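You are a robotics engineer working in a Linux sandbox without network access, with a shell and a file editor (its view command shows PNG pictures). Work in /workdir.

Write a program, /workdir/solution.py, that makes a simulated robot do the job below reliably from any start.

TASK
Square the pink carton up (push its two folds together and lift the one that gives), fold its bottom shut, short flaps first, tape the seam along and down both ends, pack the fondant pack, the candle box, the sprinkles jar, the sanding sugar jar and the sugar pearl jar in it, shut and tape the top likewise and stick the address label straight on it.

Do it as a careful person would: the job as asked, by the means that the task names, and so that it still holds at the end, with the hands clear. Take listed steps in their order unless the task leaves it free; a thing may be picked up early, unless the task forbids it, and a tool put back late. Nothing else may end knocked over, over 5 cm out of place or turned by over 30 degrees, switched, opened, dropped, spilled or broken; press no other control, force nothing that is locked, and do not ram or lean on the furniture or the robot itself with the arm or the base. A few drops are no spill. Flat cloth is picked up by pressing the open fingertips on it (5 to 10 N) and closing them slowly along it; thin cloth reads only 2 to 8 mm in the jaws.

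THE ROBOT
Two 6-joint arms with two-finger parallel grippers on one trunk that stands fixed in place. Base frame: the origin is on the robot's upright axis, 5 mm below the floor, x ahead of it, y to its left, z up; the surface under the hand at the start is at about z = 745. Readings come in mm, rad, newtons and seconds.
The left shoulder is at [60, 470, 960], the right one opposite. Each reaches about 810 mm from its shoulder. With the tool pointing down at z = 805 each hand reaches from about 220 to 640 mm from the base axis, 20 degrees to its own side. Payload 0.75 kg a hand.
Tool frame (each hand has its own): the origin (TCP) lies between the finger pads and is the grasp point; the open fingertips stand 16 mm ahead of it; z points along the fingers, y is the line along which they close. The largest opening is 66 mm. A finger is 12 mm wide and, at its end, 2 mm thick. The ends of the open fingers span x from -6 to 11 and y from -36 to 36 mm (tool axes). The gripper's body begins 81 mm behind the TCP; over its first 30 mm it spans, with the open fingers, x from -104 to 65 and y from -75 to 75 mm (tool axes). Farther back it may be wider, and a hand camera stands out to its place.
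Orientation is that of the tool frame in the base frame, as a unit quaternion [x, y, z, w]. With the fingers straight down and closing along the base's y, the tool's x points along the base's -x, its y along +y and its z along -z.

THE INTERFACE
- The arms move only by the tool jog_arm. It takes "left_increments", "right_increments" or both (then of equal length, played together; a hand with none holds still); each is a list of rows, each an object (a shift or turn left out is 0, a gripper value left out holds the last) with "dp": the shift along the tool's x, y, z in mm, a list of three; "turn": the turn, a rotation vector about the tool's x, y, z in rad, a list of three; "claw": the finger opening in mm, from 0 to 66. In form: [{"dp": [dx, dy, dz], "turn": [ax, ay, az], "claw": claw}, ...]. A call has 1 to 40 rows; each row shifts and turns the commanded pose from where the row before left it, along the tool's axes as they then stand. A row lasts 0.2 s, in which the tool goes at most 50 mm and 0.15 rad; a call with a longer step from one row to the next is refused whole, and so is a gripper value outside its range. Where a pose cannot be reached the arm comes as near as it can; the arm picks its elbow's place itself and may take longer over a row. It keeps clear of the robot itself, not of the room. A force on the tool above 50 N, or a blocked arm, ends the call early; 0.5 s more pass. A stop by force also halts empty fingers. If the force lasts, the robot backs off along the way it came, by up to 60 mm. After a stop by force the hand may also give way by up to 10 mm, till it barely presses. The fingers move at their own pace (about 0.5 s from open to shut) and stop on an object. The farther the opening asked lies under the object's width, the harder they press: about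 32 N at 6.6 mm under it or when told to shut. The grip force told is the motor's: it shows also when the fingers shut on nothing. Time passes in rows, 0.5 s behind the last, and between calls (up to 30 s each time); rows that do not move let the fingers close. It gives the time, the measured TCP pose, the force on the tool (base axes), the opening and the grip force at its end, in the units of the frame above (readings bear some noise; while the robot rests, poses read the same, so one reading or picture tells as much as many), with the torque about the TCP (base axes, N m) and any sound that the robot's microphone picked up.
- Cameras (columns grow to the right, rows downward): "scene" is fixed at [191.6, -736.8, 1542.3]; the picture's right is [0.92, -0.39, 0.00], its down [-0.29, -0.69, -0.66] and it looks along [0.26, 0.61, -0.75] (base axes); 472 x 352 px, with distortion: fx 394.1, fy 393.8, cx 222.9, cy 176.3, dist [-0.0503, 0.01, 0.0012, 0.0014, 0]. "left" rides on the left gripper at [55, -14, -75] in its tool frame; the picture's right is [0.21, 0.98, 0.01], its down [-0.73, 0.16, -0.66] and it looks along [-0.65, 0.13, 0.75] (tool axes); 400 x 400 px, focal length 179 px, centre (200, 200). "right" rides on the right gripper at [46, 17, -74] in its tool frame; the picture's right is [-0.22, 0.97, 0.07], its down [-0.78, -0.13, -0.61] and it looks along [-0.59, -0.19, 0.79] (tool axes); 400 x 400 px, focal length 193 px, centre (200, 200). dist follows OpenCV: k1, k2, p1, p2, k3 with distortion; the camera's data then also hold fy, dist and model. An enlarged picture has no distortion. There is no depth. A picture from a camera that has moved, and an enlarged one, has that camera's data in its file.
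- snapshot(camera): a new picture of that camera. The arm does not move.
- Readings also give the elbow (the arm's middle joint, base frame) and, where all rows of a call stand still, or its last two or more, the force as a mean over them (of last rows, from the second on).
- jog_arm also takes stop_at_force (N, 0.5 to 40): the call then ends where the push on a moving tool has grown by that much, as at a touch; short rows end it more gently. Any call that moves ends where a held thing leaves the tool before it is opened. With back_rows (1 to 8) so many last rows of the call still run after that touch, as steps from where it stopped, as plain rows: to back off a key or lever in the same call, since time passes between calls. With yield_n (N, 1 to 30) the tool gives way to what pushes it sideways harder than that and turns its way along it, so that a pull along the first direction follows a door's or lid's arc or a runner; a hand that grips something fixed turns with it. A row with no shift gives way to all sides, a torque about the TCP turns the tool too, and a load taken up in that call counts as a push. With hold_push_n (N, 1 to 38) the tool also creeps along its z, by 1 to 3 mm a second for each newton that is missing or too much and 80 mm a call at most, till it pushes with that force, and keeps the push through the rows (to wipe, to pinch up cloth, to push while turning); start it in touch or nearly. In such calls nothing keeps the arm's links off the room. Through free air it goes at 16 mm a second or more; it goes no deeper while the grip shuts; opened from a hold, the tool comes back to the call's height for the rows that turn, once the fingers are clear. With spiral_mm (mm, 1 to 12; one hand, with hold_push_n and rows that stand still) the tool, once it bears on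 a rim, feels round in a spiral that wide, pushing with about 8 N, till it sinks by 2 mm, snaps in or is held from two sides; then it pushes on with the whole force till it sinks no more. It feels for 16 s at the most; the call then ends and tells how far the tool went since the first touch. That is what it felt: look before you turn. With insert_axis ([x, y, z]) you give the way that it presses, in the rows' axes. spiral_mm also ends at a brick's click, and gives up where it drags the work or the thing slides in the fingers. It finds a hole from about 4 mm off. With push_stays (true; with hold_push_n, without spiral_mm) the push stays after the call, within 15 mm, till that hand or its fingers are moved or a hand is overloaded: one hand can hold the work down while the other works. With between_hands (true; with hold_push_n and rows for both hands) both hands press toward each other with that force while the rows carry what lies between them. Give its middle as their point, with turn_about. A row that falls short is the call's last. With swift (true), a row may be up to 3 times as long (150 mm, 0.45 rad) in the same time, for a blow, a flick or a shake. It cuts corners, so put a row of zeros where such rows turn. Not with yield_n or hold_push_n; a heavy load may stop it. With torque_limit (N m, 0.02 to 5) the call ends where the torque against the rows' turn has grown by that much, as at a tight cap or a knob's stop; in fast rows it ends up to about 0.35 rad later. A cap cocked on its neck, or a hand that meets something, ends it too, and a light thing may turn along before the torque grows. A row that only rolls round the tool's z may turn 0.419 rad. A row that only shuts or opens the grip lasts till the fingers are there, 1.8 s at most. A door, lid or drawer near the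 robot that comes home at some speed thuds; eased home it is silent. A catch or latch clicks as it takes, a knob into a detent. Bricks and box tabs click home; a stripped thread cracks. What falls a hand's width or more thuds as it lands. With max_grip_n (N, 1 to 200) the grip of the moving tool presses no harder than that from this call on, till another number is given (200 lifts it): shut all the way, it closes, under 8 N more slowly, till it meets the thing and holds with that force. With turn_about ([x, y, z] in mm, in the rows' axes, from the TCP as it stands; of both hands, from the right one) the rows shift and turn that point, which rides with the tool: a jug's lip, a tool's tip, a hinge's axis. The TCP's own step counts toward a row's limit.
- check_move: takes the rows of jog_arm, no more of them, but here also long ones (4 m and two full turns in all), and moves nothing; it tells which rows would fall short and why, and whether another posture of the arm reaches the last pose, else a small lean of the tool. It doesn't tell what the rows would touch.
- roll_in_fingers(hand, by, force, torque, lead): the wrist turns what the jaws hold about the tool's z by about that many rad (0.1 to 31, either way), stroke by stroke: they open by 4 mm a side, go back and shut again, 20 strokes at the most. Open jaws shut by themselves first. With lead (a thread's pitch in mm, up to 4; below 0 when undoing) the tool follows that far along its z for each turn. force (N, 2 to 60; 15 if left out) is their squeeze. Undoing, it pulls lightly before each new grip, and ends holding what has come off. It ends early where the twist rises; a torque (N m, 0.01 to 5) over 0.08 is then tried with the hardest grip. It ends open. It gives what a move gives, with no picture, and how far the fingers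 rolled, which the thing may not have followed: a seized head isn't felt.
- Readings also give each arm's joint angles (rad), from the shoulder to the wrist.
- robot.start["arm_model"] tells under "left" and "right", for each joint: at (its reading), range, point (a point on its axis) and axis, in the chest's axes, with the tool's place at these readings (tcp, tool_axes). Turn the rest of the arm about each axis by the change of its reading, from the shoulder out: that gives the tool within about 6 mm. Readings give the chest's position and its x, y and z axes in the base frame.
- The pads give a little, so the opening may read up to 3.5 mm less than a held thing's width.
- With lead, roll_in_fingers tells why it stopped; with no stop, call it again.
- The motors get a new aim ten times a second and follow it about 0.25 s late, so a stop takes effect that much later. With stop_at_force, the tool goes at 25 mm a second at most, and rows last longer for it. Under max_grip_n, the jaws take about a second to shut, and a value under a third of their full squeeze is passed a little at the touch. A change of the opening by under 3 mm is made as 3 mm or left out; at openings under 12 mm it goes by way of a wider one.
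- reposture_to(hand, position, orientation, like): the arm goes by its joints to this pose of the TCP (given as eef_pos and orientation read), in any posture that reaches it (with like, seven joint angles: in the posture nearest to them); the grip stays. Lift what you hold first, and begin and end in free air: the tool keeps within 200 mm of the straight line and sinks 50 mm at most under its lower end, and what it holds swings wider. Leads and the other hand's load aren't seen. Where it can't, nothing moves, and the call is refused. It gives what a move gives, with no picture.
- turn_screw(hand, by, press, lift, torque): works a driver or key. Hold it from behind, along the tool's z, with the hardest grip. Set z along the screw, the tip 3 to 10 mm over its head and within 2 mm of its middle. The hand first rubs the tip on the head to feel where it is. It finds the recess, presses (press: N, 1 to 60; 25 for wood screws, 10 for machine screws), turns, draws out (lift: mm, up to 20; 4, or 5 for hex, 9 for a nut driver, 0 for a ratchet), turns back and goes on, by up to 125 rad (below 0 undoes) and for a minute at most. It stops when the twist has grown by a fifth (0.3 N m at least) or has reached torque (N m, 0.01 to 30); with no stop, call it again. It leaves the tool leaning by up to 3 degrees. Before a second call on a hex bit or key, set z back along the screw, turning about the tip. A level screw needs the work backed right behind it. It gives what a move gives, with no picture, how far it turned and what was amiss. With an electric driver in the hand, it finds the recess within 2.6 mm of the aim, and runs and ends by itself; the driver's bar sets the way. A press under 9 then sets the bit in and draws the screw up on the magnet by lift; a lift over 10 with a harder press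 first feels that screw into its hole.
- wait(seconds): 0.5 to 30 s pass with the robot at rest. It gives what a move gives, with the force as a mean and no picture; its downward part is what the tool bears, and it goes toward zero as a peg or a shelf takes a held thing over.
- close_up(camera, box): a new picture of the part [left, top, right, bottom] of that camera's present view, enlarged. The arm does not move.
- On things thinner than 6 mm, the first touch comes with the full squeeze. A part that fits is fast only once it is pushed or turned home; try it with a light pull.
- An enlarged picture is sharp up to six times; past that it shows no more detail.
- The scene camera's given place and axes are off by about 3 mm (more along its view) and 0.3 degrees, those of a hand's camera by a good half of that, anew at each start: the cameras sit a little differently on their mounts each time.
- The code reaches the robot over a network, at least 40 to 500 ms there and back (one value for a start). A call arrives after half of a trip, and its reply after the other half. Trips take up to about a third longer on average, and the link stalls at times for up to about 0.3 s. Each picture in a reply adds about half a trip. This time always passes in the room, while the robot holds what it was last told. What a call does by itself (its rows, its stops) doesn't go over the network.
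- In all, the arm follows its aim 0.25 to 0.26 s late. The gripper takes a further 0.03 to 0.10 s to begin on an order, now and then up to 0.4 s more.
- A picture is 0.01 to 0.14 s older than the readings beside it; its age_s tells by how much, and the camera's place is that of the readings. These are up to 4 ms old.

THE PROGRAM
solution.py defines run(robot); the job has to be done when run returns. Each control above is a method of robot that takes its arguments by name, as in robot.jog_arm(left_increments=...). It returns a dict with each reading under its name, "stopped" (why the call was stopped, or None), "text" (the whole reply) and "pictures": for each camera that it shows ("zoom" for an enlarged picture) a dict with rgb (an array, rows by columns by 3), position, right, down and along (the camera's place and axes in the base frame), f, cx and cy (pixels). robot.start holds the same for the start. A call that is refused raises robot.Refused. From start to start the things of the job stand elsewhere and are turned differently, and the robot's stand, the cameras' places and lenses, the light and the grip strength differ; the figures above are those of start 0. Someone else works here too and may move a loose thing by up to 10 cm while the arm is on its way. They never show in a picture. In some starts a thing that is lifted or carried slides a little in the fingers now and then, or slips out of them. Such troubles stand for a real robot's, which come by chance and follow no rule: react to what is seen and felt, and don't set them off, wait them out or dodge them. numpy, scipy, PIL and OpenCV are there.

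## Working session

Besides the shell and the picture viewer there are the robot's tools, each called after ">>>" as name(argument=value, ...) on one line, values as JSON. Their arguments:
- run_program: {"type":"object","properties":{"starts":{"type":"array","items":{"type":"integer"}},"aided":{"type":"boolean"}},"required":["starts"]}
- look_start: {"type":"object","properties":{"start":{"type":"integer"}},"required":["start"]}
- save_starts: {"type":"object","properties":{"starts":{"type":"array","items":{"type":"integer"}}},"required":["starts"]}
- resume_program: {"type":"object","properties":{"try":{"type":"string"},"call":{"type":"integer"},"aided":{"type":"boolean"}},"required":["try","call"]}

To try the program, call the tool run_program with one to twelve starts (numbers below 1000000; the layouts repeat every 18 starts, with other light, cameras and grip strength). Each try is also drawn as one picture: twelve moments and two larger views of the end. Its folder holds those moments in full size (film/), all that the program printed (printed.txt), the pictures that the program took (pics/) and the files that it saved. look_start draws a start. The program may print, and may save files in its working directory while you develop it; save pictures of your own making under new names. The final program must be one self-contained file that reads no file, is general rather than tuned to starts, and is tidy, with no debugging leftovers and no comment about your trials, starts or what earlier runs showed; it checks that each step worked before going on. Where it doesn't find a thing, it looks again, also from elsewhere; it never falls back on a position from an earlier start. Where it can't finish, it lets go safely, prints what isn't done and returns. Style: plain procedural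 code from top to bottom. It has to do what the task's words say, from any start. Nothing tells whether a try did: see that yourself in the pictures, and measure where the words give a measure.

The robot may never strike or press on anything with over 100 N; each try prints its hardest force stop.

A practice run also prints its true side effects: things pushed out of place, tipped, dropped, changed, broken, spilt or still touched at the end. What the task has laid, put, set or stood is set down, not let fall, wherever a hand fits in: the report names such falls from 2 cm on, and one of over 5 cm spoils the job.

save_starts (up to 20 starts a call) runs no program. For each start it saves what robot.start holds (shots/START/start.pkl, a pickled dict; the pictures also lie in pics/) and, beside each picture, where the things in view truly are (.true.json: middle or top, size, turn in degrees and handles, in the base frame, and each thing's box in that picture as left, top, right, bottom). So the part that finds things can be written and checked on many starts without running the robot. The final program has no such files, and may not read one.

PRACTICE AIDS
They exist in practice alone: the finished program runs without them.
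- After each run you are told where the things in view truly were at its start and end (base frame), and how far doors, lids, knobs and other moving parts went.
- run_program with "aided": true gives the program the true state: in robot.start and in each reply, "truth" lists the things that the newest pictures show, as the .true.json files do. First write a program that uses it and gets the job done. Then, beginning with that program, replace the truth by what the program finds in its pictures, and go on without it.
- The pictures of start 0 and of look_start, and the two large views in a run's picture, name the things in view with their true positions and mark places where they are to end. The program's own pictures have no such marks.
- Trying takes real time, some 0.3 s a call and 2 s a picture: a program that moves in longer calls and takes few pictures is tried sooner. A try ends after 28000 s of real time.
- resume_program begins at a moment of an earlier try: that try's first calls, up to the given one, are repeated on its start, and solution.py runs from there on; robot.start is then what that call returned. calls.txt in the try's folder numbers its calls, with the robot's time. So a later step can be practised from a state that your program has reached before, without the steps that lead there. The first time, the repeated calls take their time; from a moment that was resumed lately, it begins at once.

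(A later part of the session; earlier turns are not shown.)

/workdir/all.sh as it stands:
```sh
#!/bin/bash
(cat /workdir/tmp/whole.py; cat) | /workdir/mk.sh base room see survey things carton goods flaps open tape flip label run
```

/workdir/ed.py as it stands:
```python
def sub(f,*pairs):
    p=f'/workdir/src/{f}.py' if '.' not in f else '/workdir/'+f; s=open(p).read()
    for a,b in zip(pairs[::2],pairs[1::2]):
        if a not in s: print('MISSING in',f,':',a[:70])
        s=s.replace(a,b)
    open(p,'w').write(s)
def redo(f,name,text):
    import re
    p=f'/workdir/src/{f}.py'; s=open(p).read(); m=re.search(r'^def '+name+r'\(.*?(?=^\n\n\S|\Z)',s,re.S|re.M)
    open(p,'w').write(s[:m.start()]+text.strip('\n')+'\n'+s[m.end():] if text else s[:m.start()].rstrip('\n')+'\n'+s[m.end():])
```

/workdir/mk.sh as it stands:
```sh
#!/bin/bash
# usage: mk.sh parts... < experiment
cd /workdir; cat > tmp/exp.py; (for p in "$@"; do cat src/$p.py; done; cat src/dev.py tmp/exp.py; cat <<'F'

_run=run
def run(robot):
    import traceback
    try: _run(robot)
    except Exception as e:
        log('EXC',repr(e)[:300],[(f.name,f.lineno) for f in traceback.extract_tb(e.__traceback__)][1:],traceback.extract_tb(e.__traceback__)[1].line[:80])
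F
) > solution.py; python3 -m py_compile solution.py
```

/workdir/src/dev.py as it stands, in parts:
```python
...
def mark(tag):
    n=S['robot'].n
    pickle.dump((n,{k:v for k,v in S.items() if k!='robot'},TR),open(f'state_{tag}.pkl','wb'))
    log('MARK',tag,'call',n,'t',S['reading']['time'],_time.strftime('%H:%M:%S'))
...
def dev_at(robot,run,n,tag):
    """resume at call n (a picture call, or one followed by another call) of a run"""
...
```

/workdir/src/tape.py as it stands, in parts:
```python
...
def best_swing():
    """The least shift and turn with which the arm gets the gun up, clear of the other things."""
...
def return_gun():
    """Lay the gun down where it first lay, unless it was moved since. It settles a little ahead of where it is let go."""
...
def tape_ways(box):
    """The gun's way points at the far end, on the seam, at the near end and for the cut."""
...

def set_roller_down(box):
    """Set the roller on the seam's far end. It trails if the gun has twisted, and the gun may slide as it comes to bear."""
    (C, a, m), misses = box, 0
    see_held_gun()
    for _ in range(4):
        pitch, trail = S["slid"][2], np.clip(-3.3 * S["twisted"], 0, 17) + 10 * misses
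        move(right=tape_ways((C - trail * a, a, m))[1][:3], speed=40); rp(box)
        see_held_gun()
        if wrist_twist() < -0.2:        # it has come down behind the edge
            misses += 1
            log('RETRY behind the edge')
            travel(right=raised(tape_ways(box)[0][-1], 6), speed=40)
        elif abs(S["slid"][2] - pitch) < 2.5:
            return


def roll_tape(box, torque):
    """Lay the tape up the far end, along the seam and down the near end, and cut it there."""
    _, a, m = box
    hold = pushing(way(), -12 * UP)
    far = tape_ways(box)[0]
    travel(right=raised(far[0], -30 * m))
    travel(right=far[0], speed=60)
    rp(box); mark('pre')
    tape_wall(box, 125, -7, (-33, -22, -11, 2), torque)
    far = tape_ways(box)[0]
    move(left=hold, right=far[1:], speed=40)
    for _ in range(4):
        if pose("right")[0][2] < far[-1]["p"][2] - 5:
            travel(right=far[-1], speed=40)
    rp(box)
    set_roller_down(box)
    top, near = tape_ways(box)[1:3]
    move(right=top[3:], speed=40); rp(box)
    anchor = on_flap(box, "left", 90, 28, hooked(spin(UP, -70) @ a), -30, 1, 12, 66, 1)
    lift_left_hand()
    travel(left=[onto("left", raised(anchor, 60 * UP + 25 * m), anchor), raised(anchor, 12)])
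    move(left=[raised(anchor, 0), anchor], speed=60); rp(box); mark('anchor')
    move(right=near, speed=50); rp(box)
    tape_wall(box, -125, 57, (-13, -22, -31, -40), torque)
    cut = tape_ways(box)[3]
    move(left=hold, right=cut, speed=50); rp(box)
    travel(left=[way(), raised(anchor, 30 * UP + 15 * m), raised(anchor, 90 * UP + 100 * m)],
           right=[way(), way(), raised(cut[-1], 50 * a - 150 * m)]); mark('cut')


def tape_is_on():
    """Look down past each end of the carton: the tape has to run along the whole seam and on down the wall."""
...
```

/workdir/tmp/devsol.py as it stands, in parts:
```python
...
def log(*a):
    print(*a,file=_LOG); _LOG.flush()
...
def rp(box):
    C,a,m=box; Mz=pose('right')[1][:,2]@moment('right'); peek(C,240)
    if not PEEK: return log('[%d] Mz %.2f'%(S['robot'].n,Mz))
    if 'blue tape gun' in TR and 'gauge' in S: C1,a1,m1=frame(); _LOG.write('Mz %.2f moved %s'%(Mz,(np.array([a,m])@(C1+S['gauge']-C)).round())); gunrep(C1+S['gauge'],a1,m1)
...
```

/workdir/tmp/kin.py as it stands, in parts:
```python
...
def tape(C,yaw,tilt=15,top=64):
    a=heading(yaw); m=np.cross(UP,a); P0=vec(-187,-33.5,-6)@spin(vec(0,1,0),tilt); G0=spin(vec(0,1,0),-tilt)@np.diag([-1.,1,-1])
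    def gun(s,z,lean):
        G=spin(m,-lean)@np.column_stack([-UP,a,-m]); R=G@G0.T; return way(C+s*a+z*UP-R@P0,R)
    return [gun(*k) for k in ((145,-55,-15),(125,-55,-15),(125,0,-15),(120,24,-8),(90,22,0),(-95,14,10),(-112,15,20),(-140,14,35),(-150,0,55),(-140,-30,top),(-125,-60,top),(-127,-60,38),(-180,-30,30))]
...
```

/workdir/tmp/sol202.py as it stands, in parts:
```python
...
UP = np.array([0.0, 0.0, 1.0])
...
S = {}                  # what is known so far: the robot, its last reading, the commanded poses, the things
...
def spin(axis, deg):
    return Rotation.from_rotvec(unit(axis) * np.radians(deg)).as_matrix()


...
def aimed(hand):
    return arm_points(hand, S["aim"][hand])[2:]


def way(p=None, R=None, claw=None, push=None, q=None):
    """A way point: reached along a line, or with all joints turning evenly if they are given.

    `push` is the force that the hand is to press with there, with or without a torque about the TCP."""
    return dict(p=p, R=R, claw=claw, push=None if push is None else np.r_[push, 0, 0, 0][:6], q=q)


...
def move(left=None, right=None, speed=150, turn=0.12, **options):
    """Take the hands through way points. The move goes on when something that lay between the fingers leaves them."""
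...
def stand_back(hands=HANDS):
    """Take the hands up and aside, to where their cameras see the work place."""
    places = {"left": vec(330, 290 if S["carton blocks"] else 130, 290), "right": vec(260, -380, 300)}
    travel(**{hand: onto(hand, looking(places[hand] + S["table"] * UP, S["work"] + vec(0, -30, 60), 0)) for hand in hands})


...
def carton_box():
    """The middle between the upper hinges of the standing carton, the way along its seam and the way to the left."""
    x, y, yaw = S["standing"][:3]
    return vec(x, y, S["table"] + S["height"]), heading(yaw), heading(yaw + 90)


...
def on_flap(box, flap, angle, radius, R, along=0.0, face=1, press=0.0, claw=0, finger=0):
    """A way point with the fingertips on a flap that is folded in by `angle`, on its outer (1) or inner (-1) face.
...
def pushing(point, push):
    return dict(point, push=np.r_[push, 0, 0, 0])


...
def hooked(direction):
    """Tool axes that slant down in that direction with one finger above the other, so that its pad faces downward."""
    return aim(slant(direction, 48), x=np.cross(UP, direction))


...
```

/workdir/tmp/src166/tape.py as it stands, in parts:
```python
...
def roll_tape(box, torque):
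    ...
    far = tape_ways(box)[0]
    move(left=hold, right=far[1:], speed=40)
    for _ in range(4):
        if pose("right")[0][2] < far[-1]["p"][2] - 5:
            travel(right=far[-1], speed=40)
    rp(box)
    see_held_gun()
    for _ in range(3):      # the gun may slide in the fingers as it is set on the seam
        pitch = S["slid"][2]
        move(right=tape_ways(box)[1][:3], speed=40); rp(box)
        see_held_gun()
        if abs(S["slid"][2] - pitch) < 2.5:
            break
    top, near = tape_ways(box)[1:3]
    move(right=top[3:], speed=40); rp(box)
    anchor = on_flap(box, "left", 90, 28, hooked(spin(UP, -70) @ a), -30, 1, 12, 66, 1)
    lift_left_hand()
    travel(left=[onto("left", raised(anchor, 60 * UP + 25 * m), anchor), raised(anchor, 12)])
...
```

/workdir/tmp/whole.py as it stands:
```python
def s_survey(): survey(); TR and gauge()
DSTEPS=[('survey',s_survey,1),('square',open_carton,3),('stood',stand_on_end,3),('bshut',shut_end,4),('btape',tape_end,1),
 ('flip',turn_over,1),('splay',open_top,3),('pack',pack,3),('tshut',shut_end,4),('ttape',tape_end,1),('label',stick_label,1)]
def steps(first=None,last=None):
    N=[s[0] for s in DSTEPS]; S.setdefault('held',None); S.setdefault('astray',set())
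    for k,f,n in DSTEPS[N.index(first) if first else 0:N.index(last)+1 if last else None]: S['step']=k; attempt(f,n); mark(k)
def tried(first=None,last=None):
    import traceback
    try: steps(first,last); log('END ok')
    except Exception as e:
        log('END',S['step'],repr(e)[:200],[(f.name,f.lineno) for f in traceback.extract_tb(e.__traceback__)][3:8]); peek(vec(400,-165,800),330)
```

View /workdir/tmp/a.png

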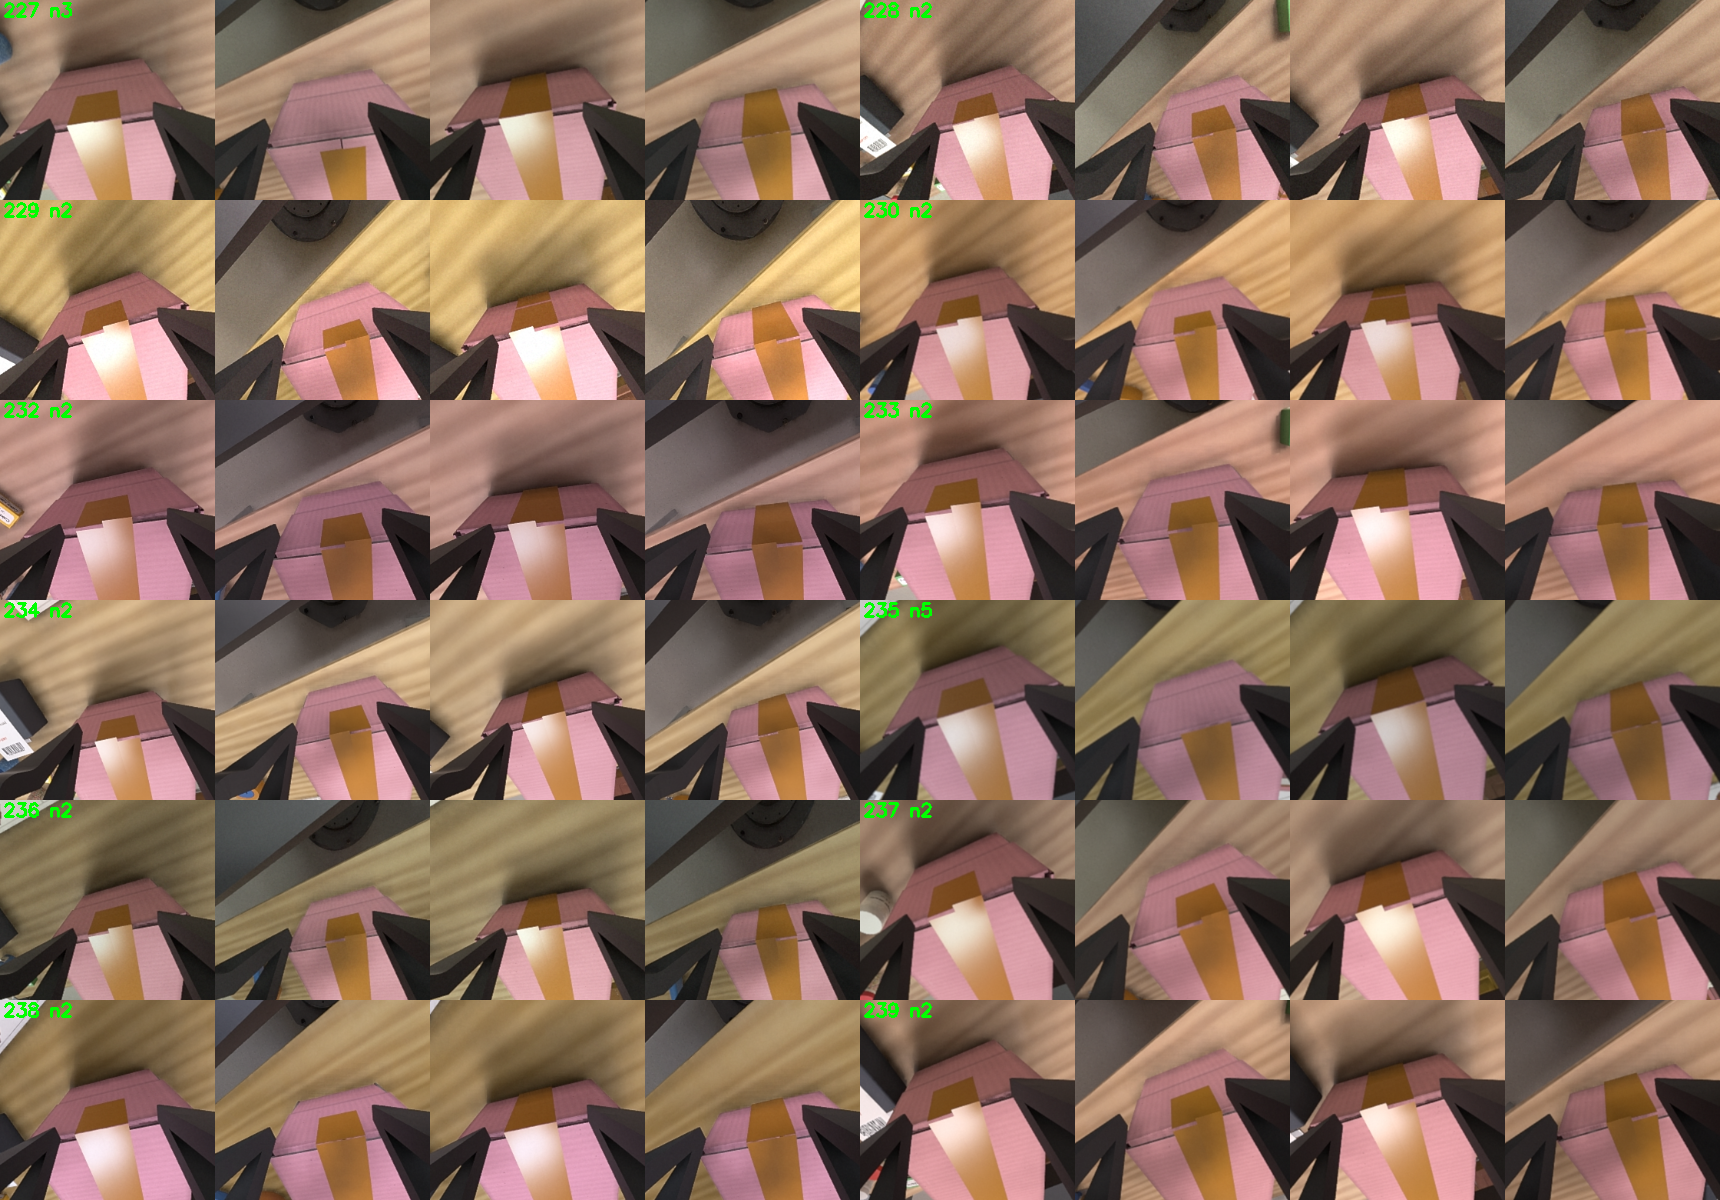

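```bash
cd /workdir && cat > tmp/t5.py <<'E'
import glob,re,numpy as np,sys
rows=[]
for f in sorted(sum([glob.glob(f'/workdir/runs/{r}_*/log.txt') for r in sys.argv[1:]],[])):
    held=[];tw=[];near=False
    for l in open(f):
        m=re.match(r'\[(\d+)\] held gun \[(.*?)\].*twist (\S+)',l)
        if m: held.append((near,np.array(m[2].split(),float),float(m[3])))
        if l.startswith('MARK anchor'): near=True; n0=l.split()[3]
        m=re.match(r'tw (\S+) w (\S+) \[(\d+)\] Mz (\S+)',l)
        if m and near: tw.append((float(m[1]),float(m[2]),float(m[4])))
        if l.startswith('tape ['):
            sh=eval(l[5:]); h=[x for x in held if not x[0]]
            if h and tw: rows.append((h[-1][1][2],f"{f.split('/')[-2]} {n0} {'BAD' if min(sh)<.8 else 'ok '} {sh[2]} pitch {[round(x[1][2]) for x in held]} xz {h[-1][1][:2]} twist {h[-1][2]} tw {tw[-1][0]} w {tw[0][1]}-{tw[-1][1]} Mz {[t[2] for t in tw][:2]}..{tw[-1][2]}"))
            held=[];tw=[];near=False
rows.sort()
for i,(p,s) in enumerate(rows):
    if 'BAD' in s or i<4 or i>len(rows)-9 or i%12==0: print(i,s)
E
python3 tmp/t5.py 171 179 183 194 202; sed -n '/MARK anchor/,/MARK cut/p' runs/202_start227/log.txt | cut -c1-90 | head -34
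```

```text
0 202_start236 205 ok  1.0 pitch [0, 0, 0] xz [1.6 0.3] twist -0.7 tw 0.0 w 21.7-21.7 Mz [0.69, 1.24]..1.15
1 183_start203 593 ok  1.0 pitch [0, 1, 0] xz [2.  2.3] twist -1.1 tw 0.0 w 21.7-22.0 Mz [0.59, 1.12]..1.08
2 202_start236 610 ok  1.0 pitch [0, 2, 0] xz [4.8 0.2] twist -1.0 tw 0.0 w 21.7-22.0 Mz [0.82, 1.21]..1.27
3 183_start203 211 ok  1.0 pitch [0, 1, 1] xz [2.4 2. ] twist -0.9 tw 0.14 w 21.8-22.4 Mz [0.67, 1.04]..1.16
12 202_start227 695 ok  1.0 pitch [2, 2, 2] xz [ 3.2 -0.3] twist -2.4 tw 0.18 w 21.8-22.1 Mz [0.58, 0.92]..1.13
16 202_start235 287 BAD 1.0 pitch [0, 3, 2] xz [-0.6 -0.8] twist -4.4 tw 1.57 w 21.8-24.1 Mz [0.47, 0.96]..1.31
19 202_start227 227 BAD 0.83 pitch [1, 4, 3] xz [3.2 0.9] twist -4.3 tw 0.52 w 21.8-23.0 Mz [0.6, 0.79]..1.09
21 202_start235 368 BAD 1.0 pitch [0, 3, 3] xz [0.3 2.1] twist -6.1 tw 2.54 w 21.8-24.9 Mz [0.46, 0.88]..1.42
23 202_start235 895 BAD 0.83 pitch [0, 3, 3] xz [-0.2 -0.3] twist -5.5 tw 1.13 w 22.1-23.2 Mz [0.4, 0.9]..1.08
24 202_start227 306 ok  1.0 pitch [-1, 2, 4, 4] xz [-2.   0.3] twist -6.9 tw 0.89 w 21.8-23.2 Mz [0.59, 0.97]..1.36
36 183_start177 613 ok  1.0 pitch [1, 7, 7] xz [1.2 0.5] twist -0.2 tw 0.0 w 21.8-22.1 Mz [0.53, 1.01]..1.12
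48 194_start219 625 ok  1.0 pitch [2, 6, 11, 11, 12, 12, 13, 14, 14] xz [-1.2  1.2] twist 0.9 tw 0.48 w 21.9-23.1 Mz [0.5, 1.03]..1.1
49 183_start167 242 ok  1.0 pitch [2, 12, 12, 12, 13, 13, 14, 14, 14, 14, 14, 14, 15, 14] xz [-2.1  2.2] twist 0.4 tw 1.76 w 22.1-25.2 Mz [0.55, 0.84]..1.1
50 183_start167 640 ok  1.0 pitch [1, 13, 12, 13, 13, 13, 14, 14, 15, 14, 14, 15, 15, 15, 15] xz [-5.3 -1.3] twist 0.5 tw 1.72 w 22.1-24.9 Mz [0.57, 0.83]..1.18
51 194_start219 208 ok  1.0 pitch [0, 8, 13, 13, 13, 14, 15, 16, 16, 16, 16, 16, 16] xz [-4.4 -1.8] twist -0.4 tw 1.04 w 22.1-23.6 Mz [0.51, 1.05]..1.21
52 202_start233 626 ok  1.0 pitch [0, 12, 13, 13, 13, 14, 14, 15, 15, 16, 16, 16] xz [-6.9 -2.5] twist -0.7 tw 1.1 w 22.1-24.6 Mz [0.55, 0.89]..1.19
53 202_start233 226 ok  1.0 pitch [2, 14, 14, 14, 14, 15, 16, 16, 16, 16, 16, 16, 17] xz [-1.8  0.2] twist -0.6 tw 1.65 w 22.1-24.6 Mz [0.63, 0.9]..1.23
54 202_start235 454 ok  1.0 pitch [1, 8, 13, 15, 17, 18, 23, 24, 24, 24, 24, 25, 24, 24] xz [-2.6  1. ] twist -3.0 tw 1.86 w 22.4-24.1 Mz [0.44, 0.69]..1.19
55 202_start235 978 ok  1.0 pitch [0, 5, 13, 16, 16, 16, 21, 21, 22, 22, 23, 24, 24] xz [-2.5  0. ] twist -0.9 tw 1.2 w 22.4-23.2 Mz [0.52, 0.77]..1.17
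MARK anchor call 227 t 383.5 20:59:54
  [228] heard: rip, rip, rip
[229] Mz 0.43
tw 0.00 w 21.8 [230] Mz 0.60
tw 0.00 w 22.1 [231] Mz 0.79
tw 0.39 w 23.0 [232] Mz 1.18
tw 0.39 w 23.0 [233] Mz 1.06
tw 0.52 w 23.0 [234] Mz 1.25
tw 0.52 w 23.0 [235] Mz 1.17
tw 0.52 w 23.0 [236] Mz 1.09
  [237] heard: snap
[237] Mz 0.00
[239] restate right [-17  -6 -13   4  25   5] [ -3  -7 -12  18  11  -3]
MARK cut call 239 t 409.4 21:00:27
MARK anchor call 306 t 522.9 21:02:36
  [307] heard: rip, snap, rip
[308] Mz 0.42
tw 0.00 w 21.8 [309] Mz 0.59
  [310] heard: rip
tw 0.00 w 21.8 [310] Mz 0.97
tw 0.00 w 22.1 [311] Mz 1.10
tw 0.21 w 22.4 [312] Mz 1.13
tw 0.40 w 22.7 [313] Mz 1.15
tw 0.57 w 23.0 [314] Mz 1.27
  [315] heard: rip
tw 0.57 w 23.0 [315] Mz 1.07
tw 0.57 w 23.0 [316] Mz 1.03
tw 0.89 w 23.2 [317] Mz 1.36
  [318] heard: snap
[318] Mz 0.02
MARK cut call 319 t 549.7 21:03:09
MARK anchor call 695 t 1199.1 21:14:25
  [696] heard: rip, rip, rip
[697] Mz 0.43
```

```bash
cd /workdir && sed -i 's/rows.append((h\[-1\]\[1\]\[2\],/rows.append((h[-1][2],/; s/if .BAD. in s or i<4 or i>len(rows)-9 or i%12==0/if "BAD" in s or i<12/' tmp/t5.py && python3 tmp/t5.py 159 171 179 183 194 202 | sed 's/pitch \[.*, \([0-9]*\)\] xz/pitch \1 xz/' | cut -c1-90; cp src/tape.py tmp/tape_202.py; cat > tmp/e.py <<'E'
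from ed import *
sub('tape','''def set_roller_down(box):
    """Set the roller on the seam's far end. It trails if the gun has twisted, and the gun may slide as it comes to bear."""
    (C, a, m), misses = box, 0
''','''def seam_ways(box, more=0):
    """The gun's way points on the seam and at its near end, set ahead by as much as the roller of a twisted gun trails."""
    C, a, m = box
    return tape_ways((C - (np.clip(-3.3 * S["twisted"], 0, 17) + more) * a, a, m))[1:3]


def set_roller_down(box):
    """Set the roller on the seam's far end; the gun may slide as it comes to bear."""
    misses = 0
''',
'''        pitch, trail = S["slid"][2], np.clip(-3.3 * S["twisted"], 0, 17) + 10 * misses
        move(right=tape_ways((C - trail * a, a, m))[1][:3], speed=40); rp(box)''','''        pitch = S["slid"][2]
        move(right=seam_ways(box, 10 * misses)[0][:3], speed=40); rp(box)''',
'''    move(right=near, speed=50)''','''    move(right=seam_ways(box)[1][:2] + near[2:], speed=50)''')
E
PYTHONPATH=. python3 tmp/e.py; cat > tmp/ranchor.py <<'E'
def at_anchor(robot,run_,n,tag):
    dev_at(robot,run_,n,tag)
    for l in open(f'/workdir/runs/{run_}/log.txt'):
        if l.startswith(f'MARK anchor call {n} '): break
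        m=re.match(r'\[(\d+)\] held gun \[(.*?)\].*twist (\S+)',l)
        if m: S['slid'],S['twisted']=np.array(m[2].split(),float),float(m[3])
        m=re.match(r'\[(\d+)\] carton \[(.*?)\]',l)
        if m: S['standing']=np.array(m[2].split(),float)
    S['swing']=best_swing(); S['held']='gun','right',*aimed('right')
    import inspect
    box=carton_box(); _,a,m=box; hold=pushing(way(),-12*UP); top,near=tape_ways(box)[1:3]
    anchor = on_flap(box, "left", 90, 28, hooked(spin(UP, -70) @ a), -30, 1, 12, 66, 1)
    src=open('/workdir/src/tape.py').read().split("mark('anchor')\n")[1].split('\n\n\n')[0]
    exec('if 1:\n'+src,dict(globals(),**locals()))
    stand_back(['left']); return_gun(); tape_is_on()
E
(cat tmp/ranchor.py; echo "def run(robot): at_anchor(robot,'202_start227',227,'bshut')") | ./all.sh
```

```text
0 202_start227 306 ok  1.0 pitch 4 xz [-2.   0.3] twist -6.9 tw 0.89 w 21.8-23.2 Mz [0.59,
1 202_start235 368 BAD 1.0 pitch 3 xz [0.3 2.1] twist -6.1 tw 2.54 w 21.8-24.9 Mz [0.46, 0
2 202_start235 895 BAD 0.83 pitch 3 xz [-0.2 -0.3] twist -5.5 tw 1.13 w 22.1-23.2 Mz [0.4,
3 202_start235 287 BAD 1.0 pitch 2 xz [-0.6 -0.8] twist -4.4 tw 1.57 w 21.8-24.1 Mz [0.47,
4 202_start227 227 BAD 0.83 pitch 3 xz [3.2 0.9] twist -4.3 tw 0.52 w 21.8-23.0 Mz [0.6, 0
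5 202_start235 454 ok  1.0 pitch 24 xz [-2.6  1. ] twist -3.0 tw 1.86 w 22.4-24.1 Mz [0.44
6 202_start238 679 ok  1.0 pitch 3 xz [2.5 2.8] twist -2.7 tw 0.14 w 21.8-22.4 Mz [0.65, 1
7 202_start227 695 ok  1.0 pitch 2 xz [ 3.2 -0.3] twist -2.4 tw 0.18 w 21.8-22.1 Mz [0.58,
8 202_start238 290 ok  1.0 pitch 1 xz [4.7 5.1] twist -2.2 tw 0.51 w 21.8-22.7 Mz [0.7, 1.
9 202_start229 211 ok  1.0 pitch 2 xz [-0.4  0.6] twist -1.5 tw 0.28 w 21.8-22.1 Mz [0.52,
10 194_start211 614 ok  1.0 pitch 2 xz [-0.7 -1.2] twist -1.3 tw 0.0 w 21.7-21.7 Mz [0.55,
11 202_start239 292 ok  1.0 pitch 4 xz [2.4 2.4] twist -1.3 tw 0.3 w 21.8-22.4 Mz [0.61, 1
```

>>> resume_program(try="202_start227", call=227, aided=true)

```text
start 227: the program ran to its end; ended at 394 s after 2 calls; force stops 0; side effects: order carton back bottom is still touched; order gun is still touched; picture: runs/203_start227/film.png
truly, at the start (base frame, mm): pink carton middle [394.0, -224.0, 737.0], turned -74.0 degrees; fondant pack middle [418.0, 166.0, 751.0], turned -23.0 degrees; pink carton inside top [351.0, -237.0, 813.0], turned -74.0 degrees; candle box middle [319.0, -23.0, 747.0], turned -115.0 degrees; sprinkles jar middle [515.0, -63.0, 767.0], turned 27.0 degrees; sanding sugar jar middle [628.0, -69.0, 767.0], turned 148.0 degrees; sugar pearl jar middle [419.0, -7.0, 767.0], turned 147.0 degrees; address label middle [549.0, 86.0, 810.0], turned -110.0 degrees; pink carton left wall middle [384.0, -191.0, 743.0], turned to 2.0 degrees (shut 90.0, open 0.0); pink carton left bottom flap middle [302.0, -214.0, 743.0], turned to 0.0 degrees (shut 90.0, open 0.0); pink carton front bottom flap middle [308.0, -249.0, 737.0], turned to 0.0 degrees (shut 90.0, open 0.0); pink carton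 left top flap middle [466.0, -167.0, 743.0], turned to 0.0 degrees (shut 90.0, open 0.0); pink carton front top flap middle [479.0, -200.0, 737.0], turned to 0.0 degrees (shut 90.0, open 0.0); pink carton back wall middle [435.0, -369.0, 746.0], turned to 178.0 degrees (shut 90.0, open 0.0); pink carton back bottom flap middle [350.0, -393.0, 746.0], turned to 0.0 degrees (shut 90.0, open 0.0); pink carton back top flap middle [520.0, -344.0, 746.0], turned to 0.0 degrees (shut 90.0, open 0.0)
truly, at the end (base frame, mm): pink carton middle [392.0, -247.0, 861.0], turned -19.0 degrees; fondant pack middle [418.0, 166.0, 751.0], turned -23.0 degrees; pink carton inside top [416.0, -174.0, 906.0], turned -19.0 degrees; candle box middle [345.0, 245.0, 747.0], turned -29.0 degrees; sprinkles jar middle [369.0, 97.0, 767.0], turned 43.0 degrees; sanding sugar jar middle [628.0, -69.0, 767.0], turned 148.0 degrees; sugar pearl jar middle [320.0, 170.0, 767.0], turned 178.0 degrees; address label middle [549.0, 86.0, 810.0], turned -110.0 degrees; pink carton back wall middle [442.0, -101.0, 861.0], turned to 90.5 degrees (shut 90.0, open 0.0); pink carton back bottom flap middle [430.0, -138.0, 912.0], turned to 90.3 degrees (shut 90.0, open 0.0); blue tape gun middle [211.0, -98.0, 1009.0], turned -14.0 degrees; pink carton left bottom flap middle [347.0, -150.0, 908.0], turned to 90.0 degrees (shut 90.0, open 0.0); pink carton left wall middle [311.0, -138.0, 861.0], turned to 89.5 degrees (shut 90.0, open 0.0); pink carton front bottom flap middle [404.0, -210.0, 912.0], turned to 90.3 degrees (shut 90.0, open 0.0); pink carton back top flap middle [442.0, -103.0, 773.0], turned to 2.6 degrees (shut 90.0, open 0.0); pink carton right bottom flap middle [487.0, -197.0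, 908.0], turned to 90.2 degrees (shut 90.0, open 0.0)
truly, parts that move: pink carton left wall turns from 90 (shut) to 0 (open) degrees: 2 at the start, 2 to 135 on the way, 89.5 at the end; pink carton left bottom flap turns from 90 (shut) to 0 (open) degrees: 0 at the start, -2.4 to 107.5 on the way, 90 at the end; pink carton front bottom flap turns from 90 (shut) to 0 (open) degrees: 0 at the start, -1.4 to 90.4 on the way, 90.3 at the end; pink carton left top flap turns from 90 (shut) to 0 (open) degrees: 0 at the start, 0 to 0 on the way, 0 at the end; pink carton front top flap turns from 90 (shut) to 0 (open) degrees: 0 at the start, 0 to 10.3 on the way, 8.2 at the end; pink carton back wall turns from 90 (shut) to 0 (open) degrees: 178 at the start, 45 to 178 on the way, 90.5 at the end; pink carton back bottom flap turns from 90 (shut) to 0 (open) degrees: 0 at the start, 0 to 90.4 on the way, 90.3 at the end; pink carton back top flap turns from 90 (shut) to 0 (open) degrees: 0 at the start, -1.5 to 3.1 on the way, 2.6 at the end
```

```bash
cd /workdir && grep -vE "restate|TRUE|carton \[" runs/203_*/log.txt | cut -c1-60 | tr '\n' ';'; (cat tmp/ranchor.py; echo "def run(robot): at_anchor(robot,'202_start235',287,'bshut')") | ./all.sh
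```

```text
swing 148.44147070128287 [100.   0. -30.];  [228] heard: rip, rip, rip;[229] Mz 0.46;EXC NameError("name 'torque' is not defined") [('run', 2574);
```

>>> resume_program(try="202_start235", call=287, aided=true)

```text
start 235: the program ran to its end; ended at 473 s after 2 calls; force stops 0; side effects: order carton back bottom is still touched; order gun is still touched; picture: runs/204_start235/film.png
truly, at the start (base frame, mm): pink carton middle [431.0, -185.0, 736.0], turned -88.0 degrees; fondant pack middle [353.0, 140.0, 750.0], turned -71.0 degrees; pink carton inside top [387.0, -186.0, 812.0], turned -88.0 degrees; candle box middle [511.0, 8.0, 747.0], turned 154.0 degrees; sprinkles jar middle [305.0, -38.0, 768.0], turned 50.0 degrees; sanding sugar jar middle [304.0, 281.0, 768.0], turned -28.0 degrees; sugar pearl jar middle [390.0, 57.0, 768.0], turned 79.0 degrees; address label middle [454.0, 171.0, 809.0], turned -67.0 degrees; label feeder middle [478.0, 181.0, 771.0], turned -67.0 degrees; pink carton left bottom flap middle [345.0, -153.0, 742.0], turned to 0.0 degrees (shut 90.0, open 0.0); pink carton front bottom flap middle [343.0, -188.0, 736.0], turned to 0.0 degrees (shut 90.0, open 0.0); pink carton left wall middle [430.0, -150.0, 742.0], turned to 2.0 degrees (shut 90.0, open 0.0); pink carton back bottom flap middle [348.0, -338.0, 745.0], turned to 0.0 degrees (shut 90.0, open 0.0); pink carton left top flap middle [515.0, -146.0, 742.0], turned to 0.0 degrees (shut 90.0, open 0.0); pink carton front top flap middle [520.0, -181.0, 736.0], turned to 0.0 degrees (shut 90.0, open 0.0); pink carton back wall middle [437.0, -335.0, 745.0], turned to 178.0 degrees (shut 90.0, open 0.0)
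truly, at the end (base frame, mm): pink carton middle [399.0, -235.0, 860.0], turned -19.0 degrees; fondant pack middle [353.0, 140.0, 750.0], turned -71.0 degrees; pink carton inside top [424.0, -162.0, 905.0], turned -19.0 degrees; candle box middle [639.0, 292.0, 747.0], turned 90.0 degrees; sprinkles jar middle [400.0, 266.0, 768.0], turned 51.0 degrees; sanding sugar jar middle [304.0, 281.0, 768.0], turned -28.0 degrees; sugar pearl jar middle [548.0, 290.0, 768.0], turned -161.0 degrees; address label middle [454.0, 171.0, 809.0], turned -67.0 degrees; pink carton back wall middle [449.0, -89.0, 860.0], turned to 89.9 degrees (shut 90.0, open 0.0); pink carton back bottom flap middle [436.0, -125.0, 911.0], turned to 90.3 degrees (shut 90.0, open 0.0); blue tape gun middle [214.0, -86.0, 1008.0], turned -12.0 degrees; pink carton left bottom flap middle [354.0, -138.0, 907.0], turned to 90.0 degrees (shut 90.0, open 0.0); pink carton left wall middle [318.0, -125.0, 860.0], turned to 90.1 degrees (shut 90.0, open 0.0); pink carton front bottom flap middle [411.0, -198.0, 911.0], turned to 90.3 degrees (shut 90.0, open 0.0); pink carton back top flap middle [448.0, -92.0, 771.0], turned to 5.0 degrees (shut 90.0, open 0.0); pink carton right bottom flap middle [493.0, -186.0, 907.0], turned to 90.2 degrees (shut 90.0, open 0.0)
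truly, parts that move: pink carton left bottom flap turns from 90 (shut) to 0 (open) degrees: 0 at the start, -1.7 to 107.2 on the way, 90 at the end; pink carton front bottom flap turns from 90 (shut) to 0 (open) degrees: 0 at the start, -1.3 to 90.3 on the way, 90.3 at the end; pink carton left wall turns from 90 (shut) to 0 (open) degrees: 2 at the start, 2 to 135 on the way, 90.1 at the end; pink carton back bottom flap turns from 90 (shut) to 0 (open) degrees: 0 at the start, 0 to 90.3 on the way, 90.3 at the end; pink carton left top flap turns from 90 (shut) to 0 (open) degrees: 0 at the start, 0 to 0 on the way, 0 at the end; pink carton front top flap turns from 90 (shut) to 0 (open) degrees: 0 at the start, 0 to 10.4 on the way, 9.1 at the end; pink carton back wall turns from 90 (shut) to 0 (open) degrees: 178 at the start, 45 to 178 on the way, 89.9 at the end; pink carton right bottom flap turns from 90 (shut) to 0 (open) degrees: -0 at the start, -0 to 154.4 on the way, 90.2 at the end
```

```bash
cd /workdir && grep -vE "restate|TRUE|carton \[" runs/204_*/log.txt | cut -c1-60 | tr '\n' ';'; cp tmp/sol202.py solution.py
```

```text
swing 153.3686316998814 [ 50. -50. -15.];  [288] heard: rip, rip, rip;[289] Mz 0.42;EXC NameError("name 'torque' is not defined") [('run', 2574);
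```

```bash
cd /workdir && cat tmp/ranchor.py && diff tmp/tape_202.py src/tape.py; cat all.sh
```

```text
def at_anchor(robot,run_,n,tag):
    dev_at(robot,run_,n,tag)
    for l in open(f'/workdir/runs/{run_}/log.txt'):
        if l.startswith(f'MARK anchor call {n} '): break
        m=re.match(r'\[(\d+)\] held gun \[(.*?)\].*twist (\S+)',l)
        if m: S['slid'],S['twisted']=np.array(m[2].split(),float),float(m[3])
        m=re.match(r'\[(\d+)\] carton \[(.*?)\]',l)
        if m: S['standing']=np.array(m[2].split(),float)
    S['swing']=best_swing(); S['held']='gun','right',*aimed('right')
    import inspect
    box=carton_box(); _,a,m=box; hold=pushing(way(),-12*UP); top,near=tape_ways(box)[1:3]
    anchor = on_flap(box, "left", 90, 28, hooked(spin(UP, -70) @ a), -30, 1, 12, 66, 1)
    src=open('/workdir/src/tape.py').read().split("mark('anchor')\n")[1].split('\n\n\n')[0]
    exec('if 1:\n'+src,dict(globals(),**locals()))
    stand_back(['left']); return_gun(); tape_is_on()
195a196,201
> def seam_ways(box, more=0):
>     """The gun's way points on the seam and at its near end, set ahead by as much as the roller of a twisted gun trails."""
>     C, a, m = box
>     return tape_ways((C - (np.clip(-3.3 * S["twisted"], 0, 17) + more) * a, a, m))[1:3]
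> 
> 
197,198c203,204
<     """Set the roller on the seam's far end. It trails if the gun has twisted, and the gun may slide as it comes to bear."""
<     (C, a, m), misses = box, 0
---
>     """Set the roller on the seam's far end; the gun may slide as it comes to bear."""
>     misses = 0
201,202c207,208
<         pitch, trail = S["slid"][2], np.clip(-3.3 * S["twisted"], 0, 17) + 10 * misses
<         move(right=tape_ways((C - trail * a, a, m))[1][:3], speed=40); rp(box)
---
>         pitch = S["slid"][2]
>         move(right=seam_ways(box, 10 * misses)[0][:3], speed=40); rp(box)
234c240
<     move(right=near, speed=50); rp(box)
---
>     move(right=seam_ways(box)[1][:2] + near[2:], speed=50); rp(box)
#!/bin/bash
(cat /workdir/tmp/whole.py; cat) | /workdir/mk.sh base room see survey things carton goods flaps open tape flip label run
```

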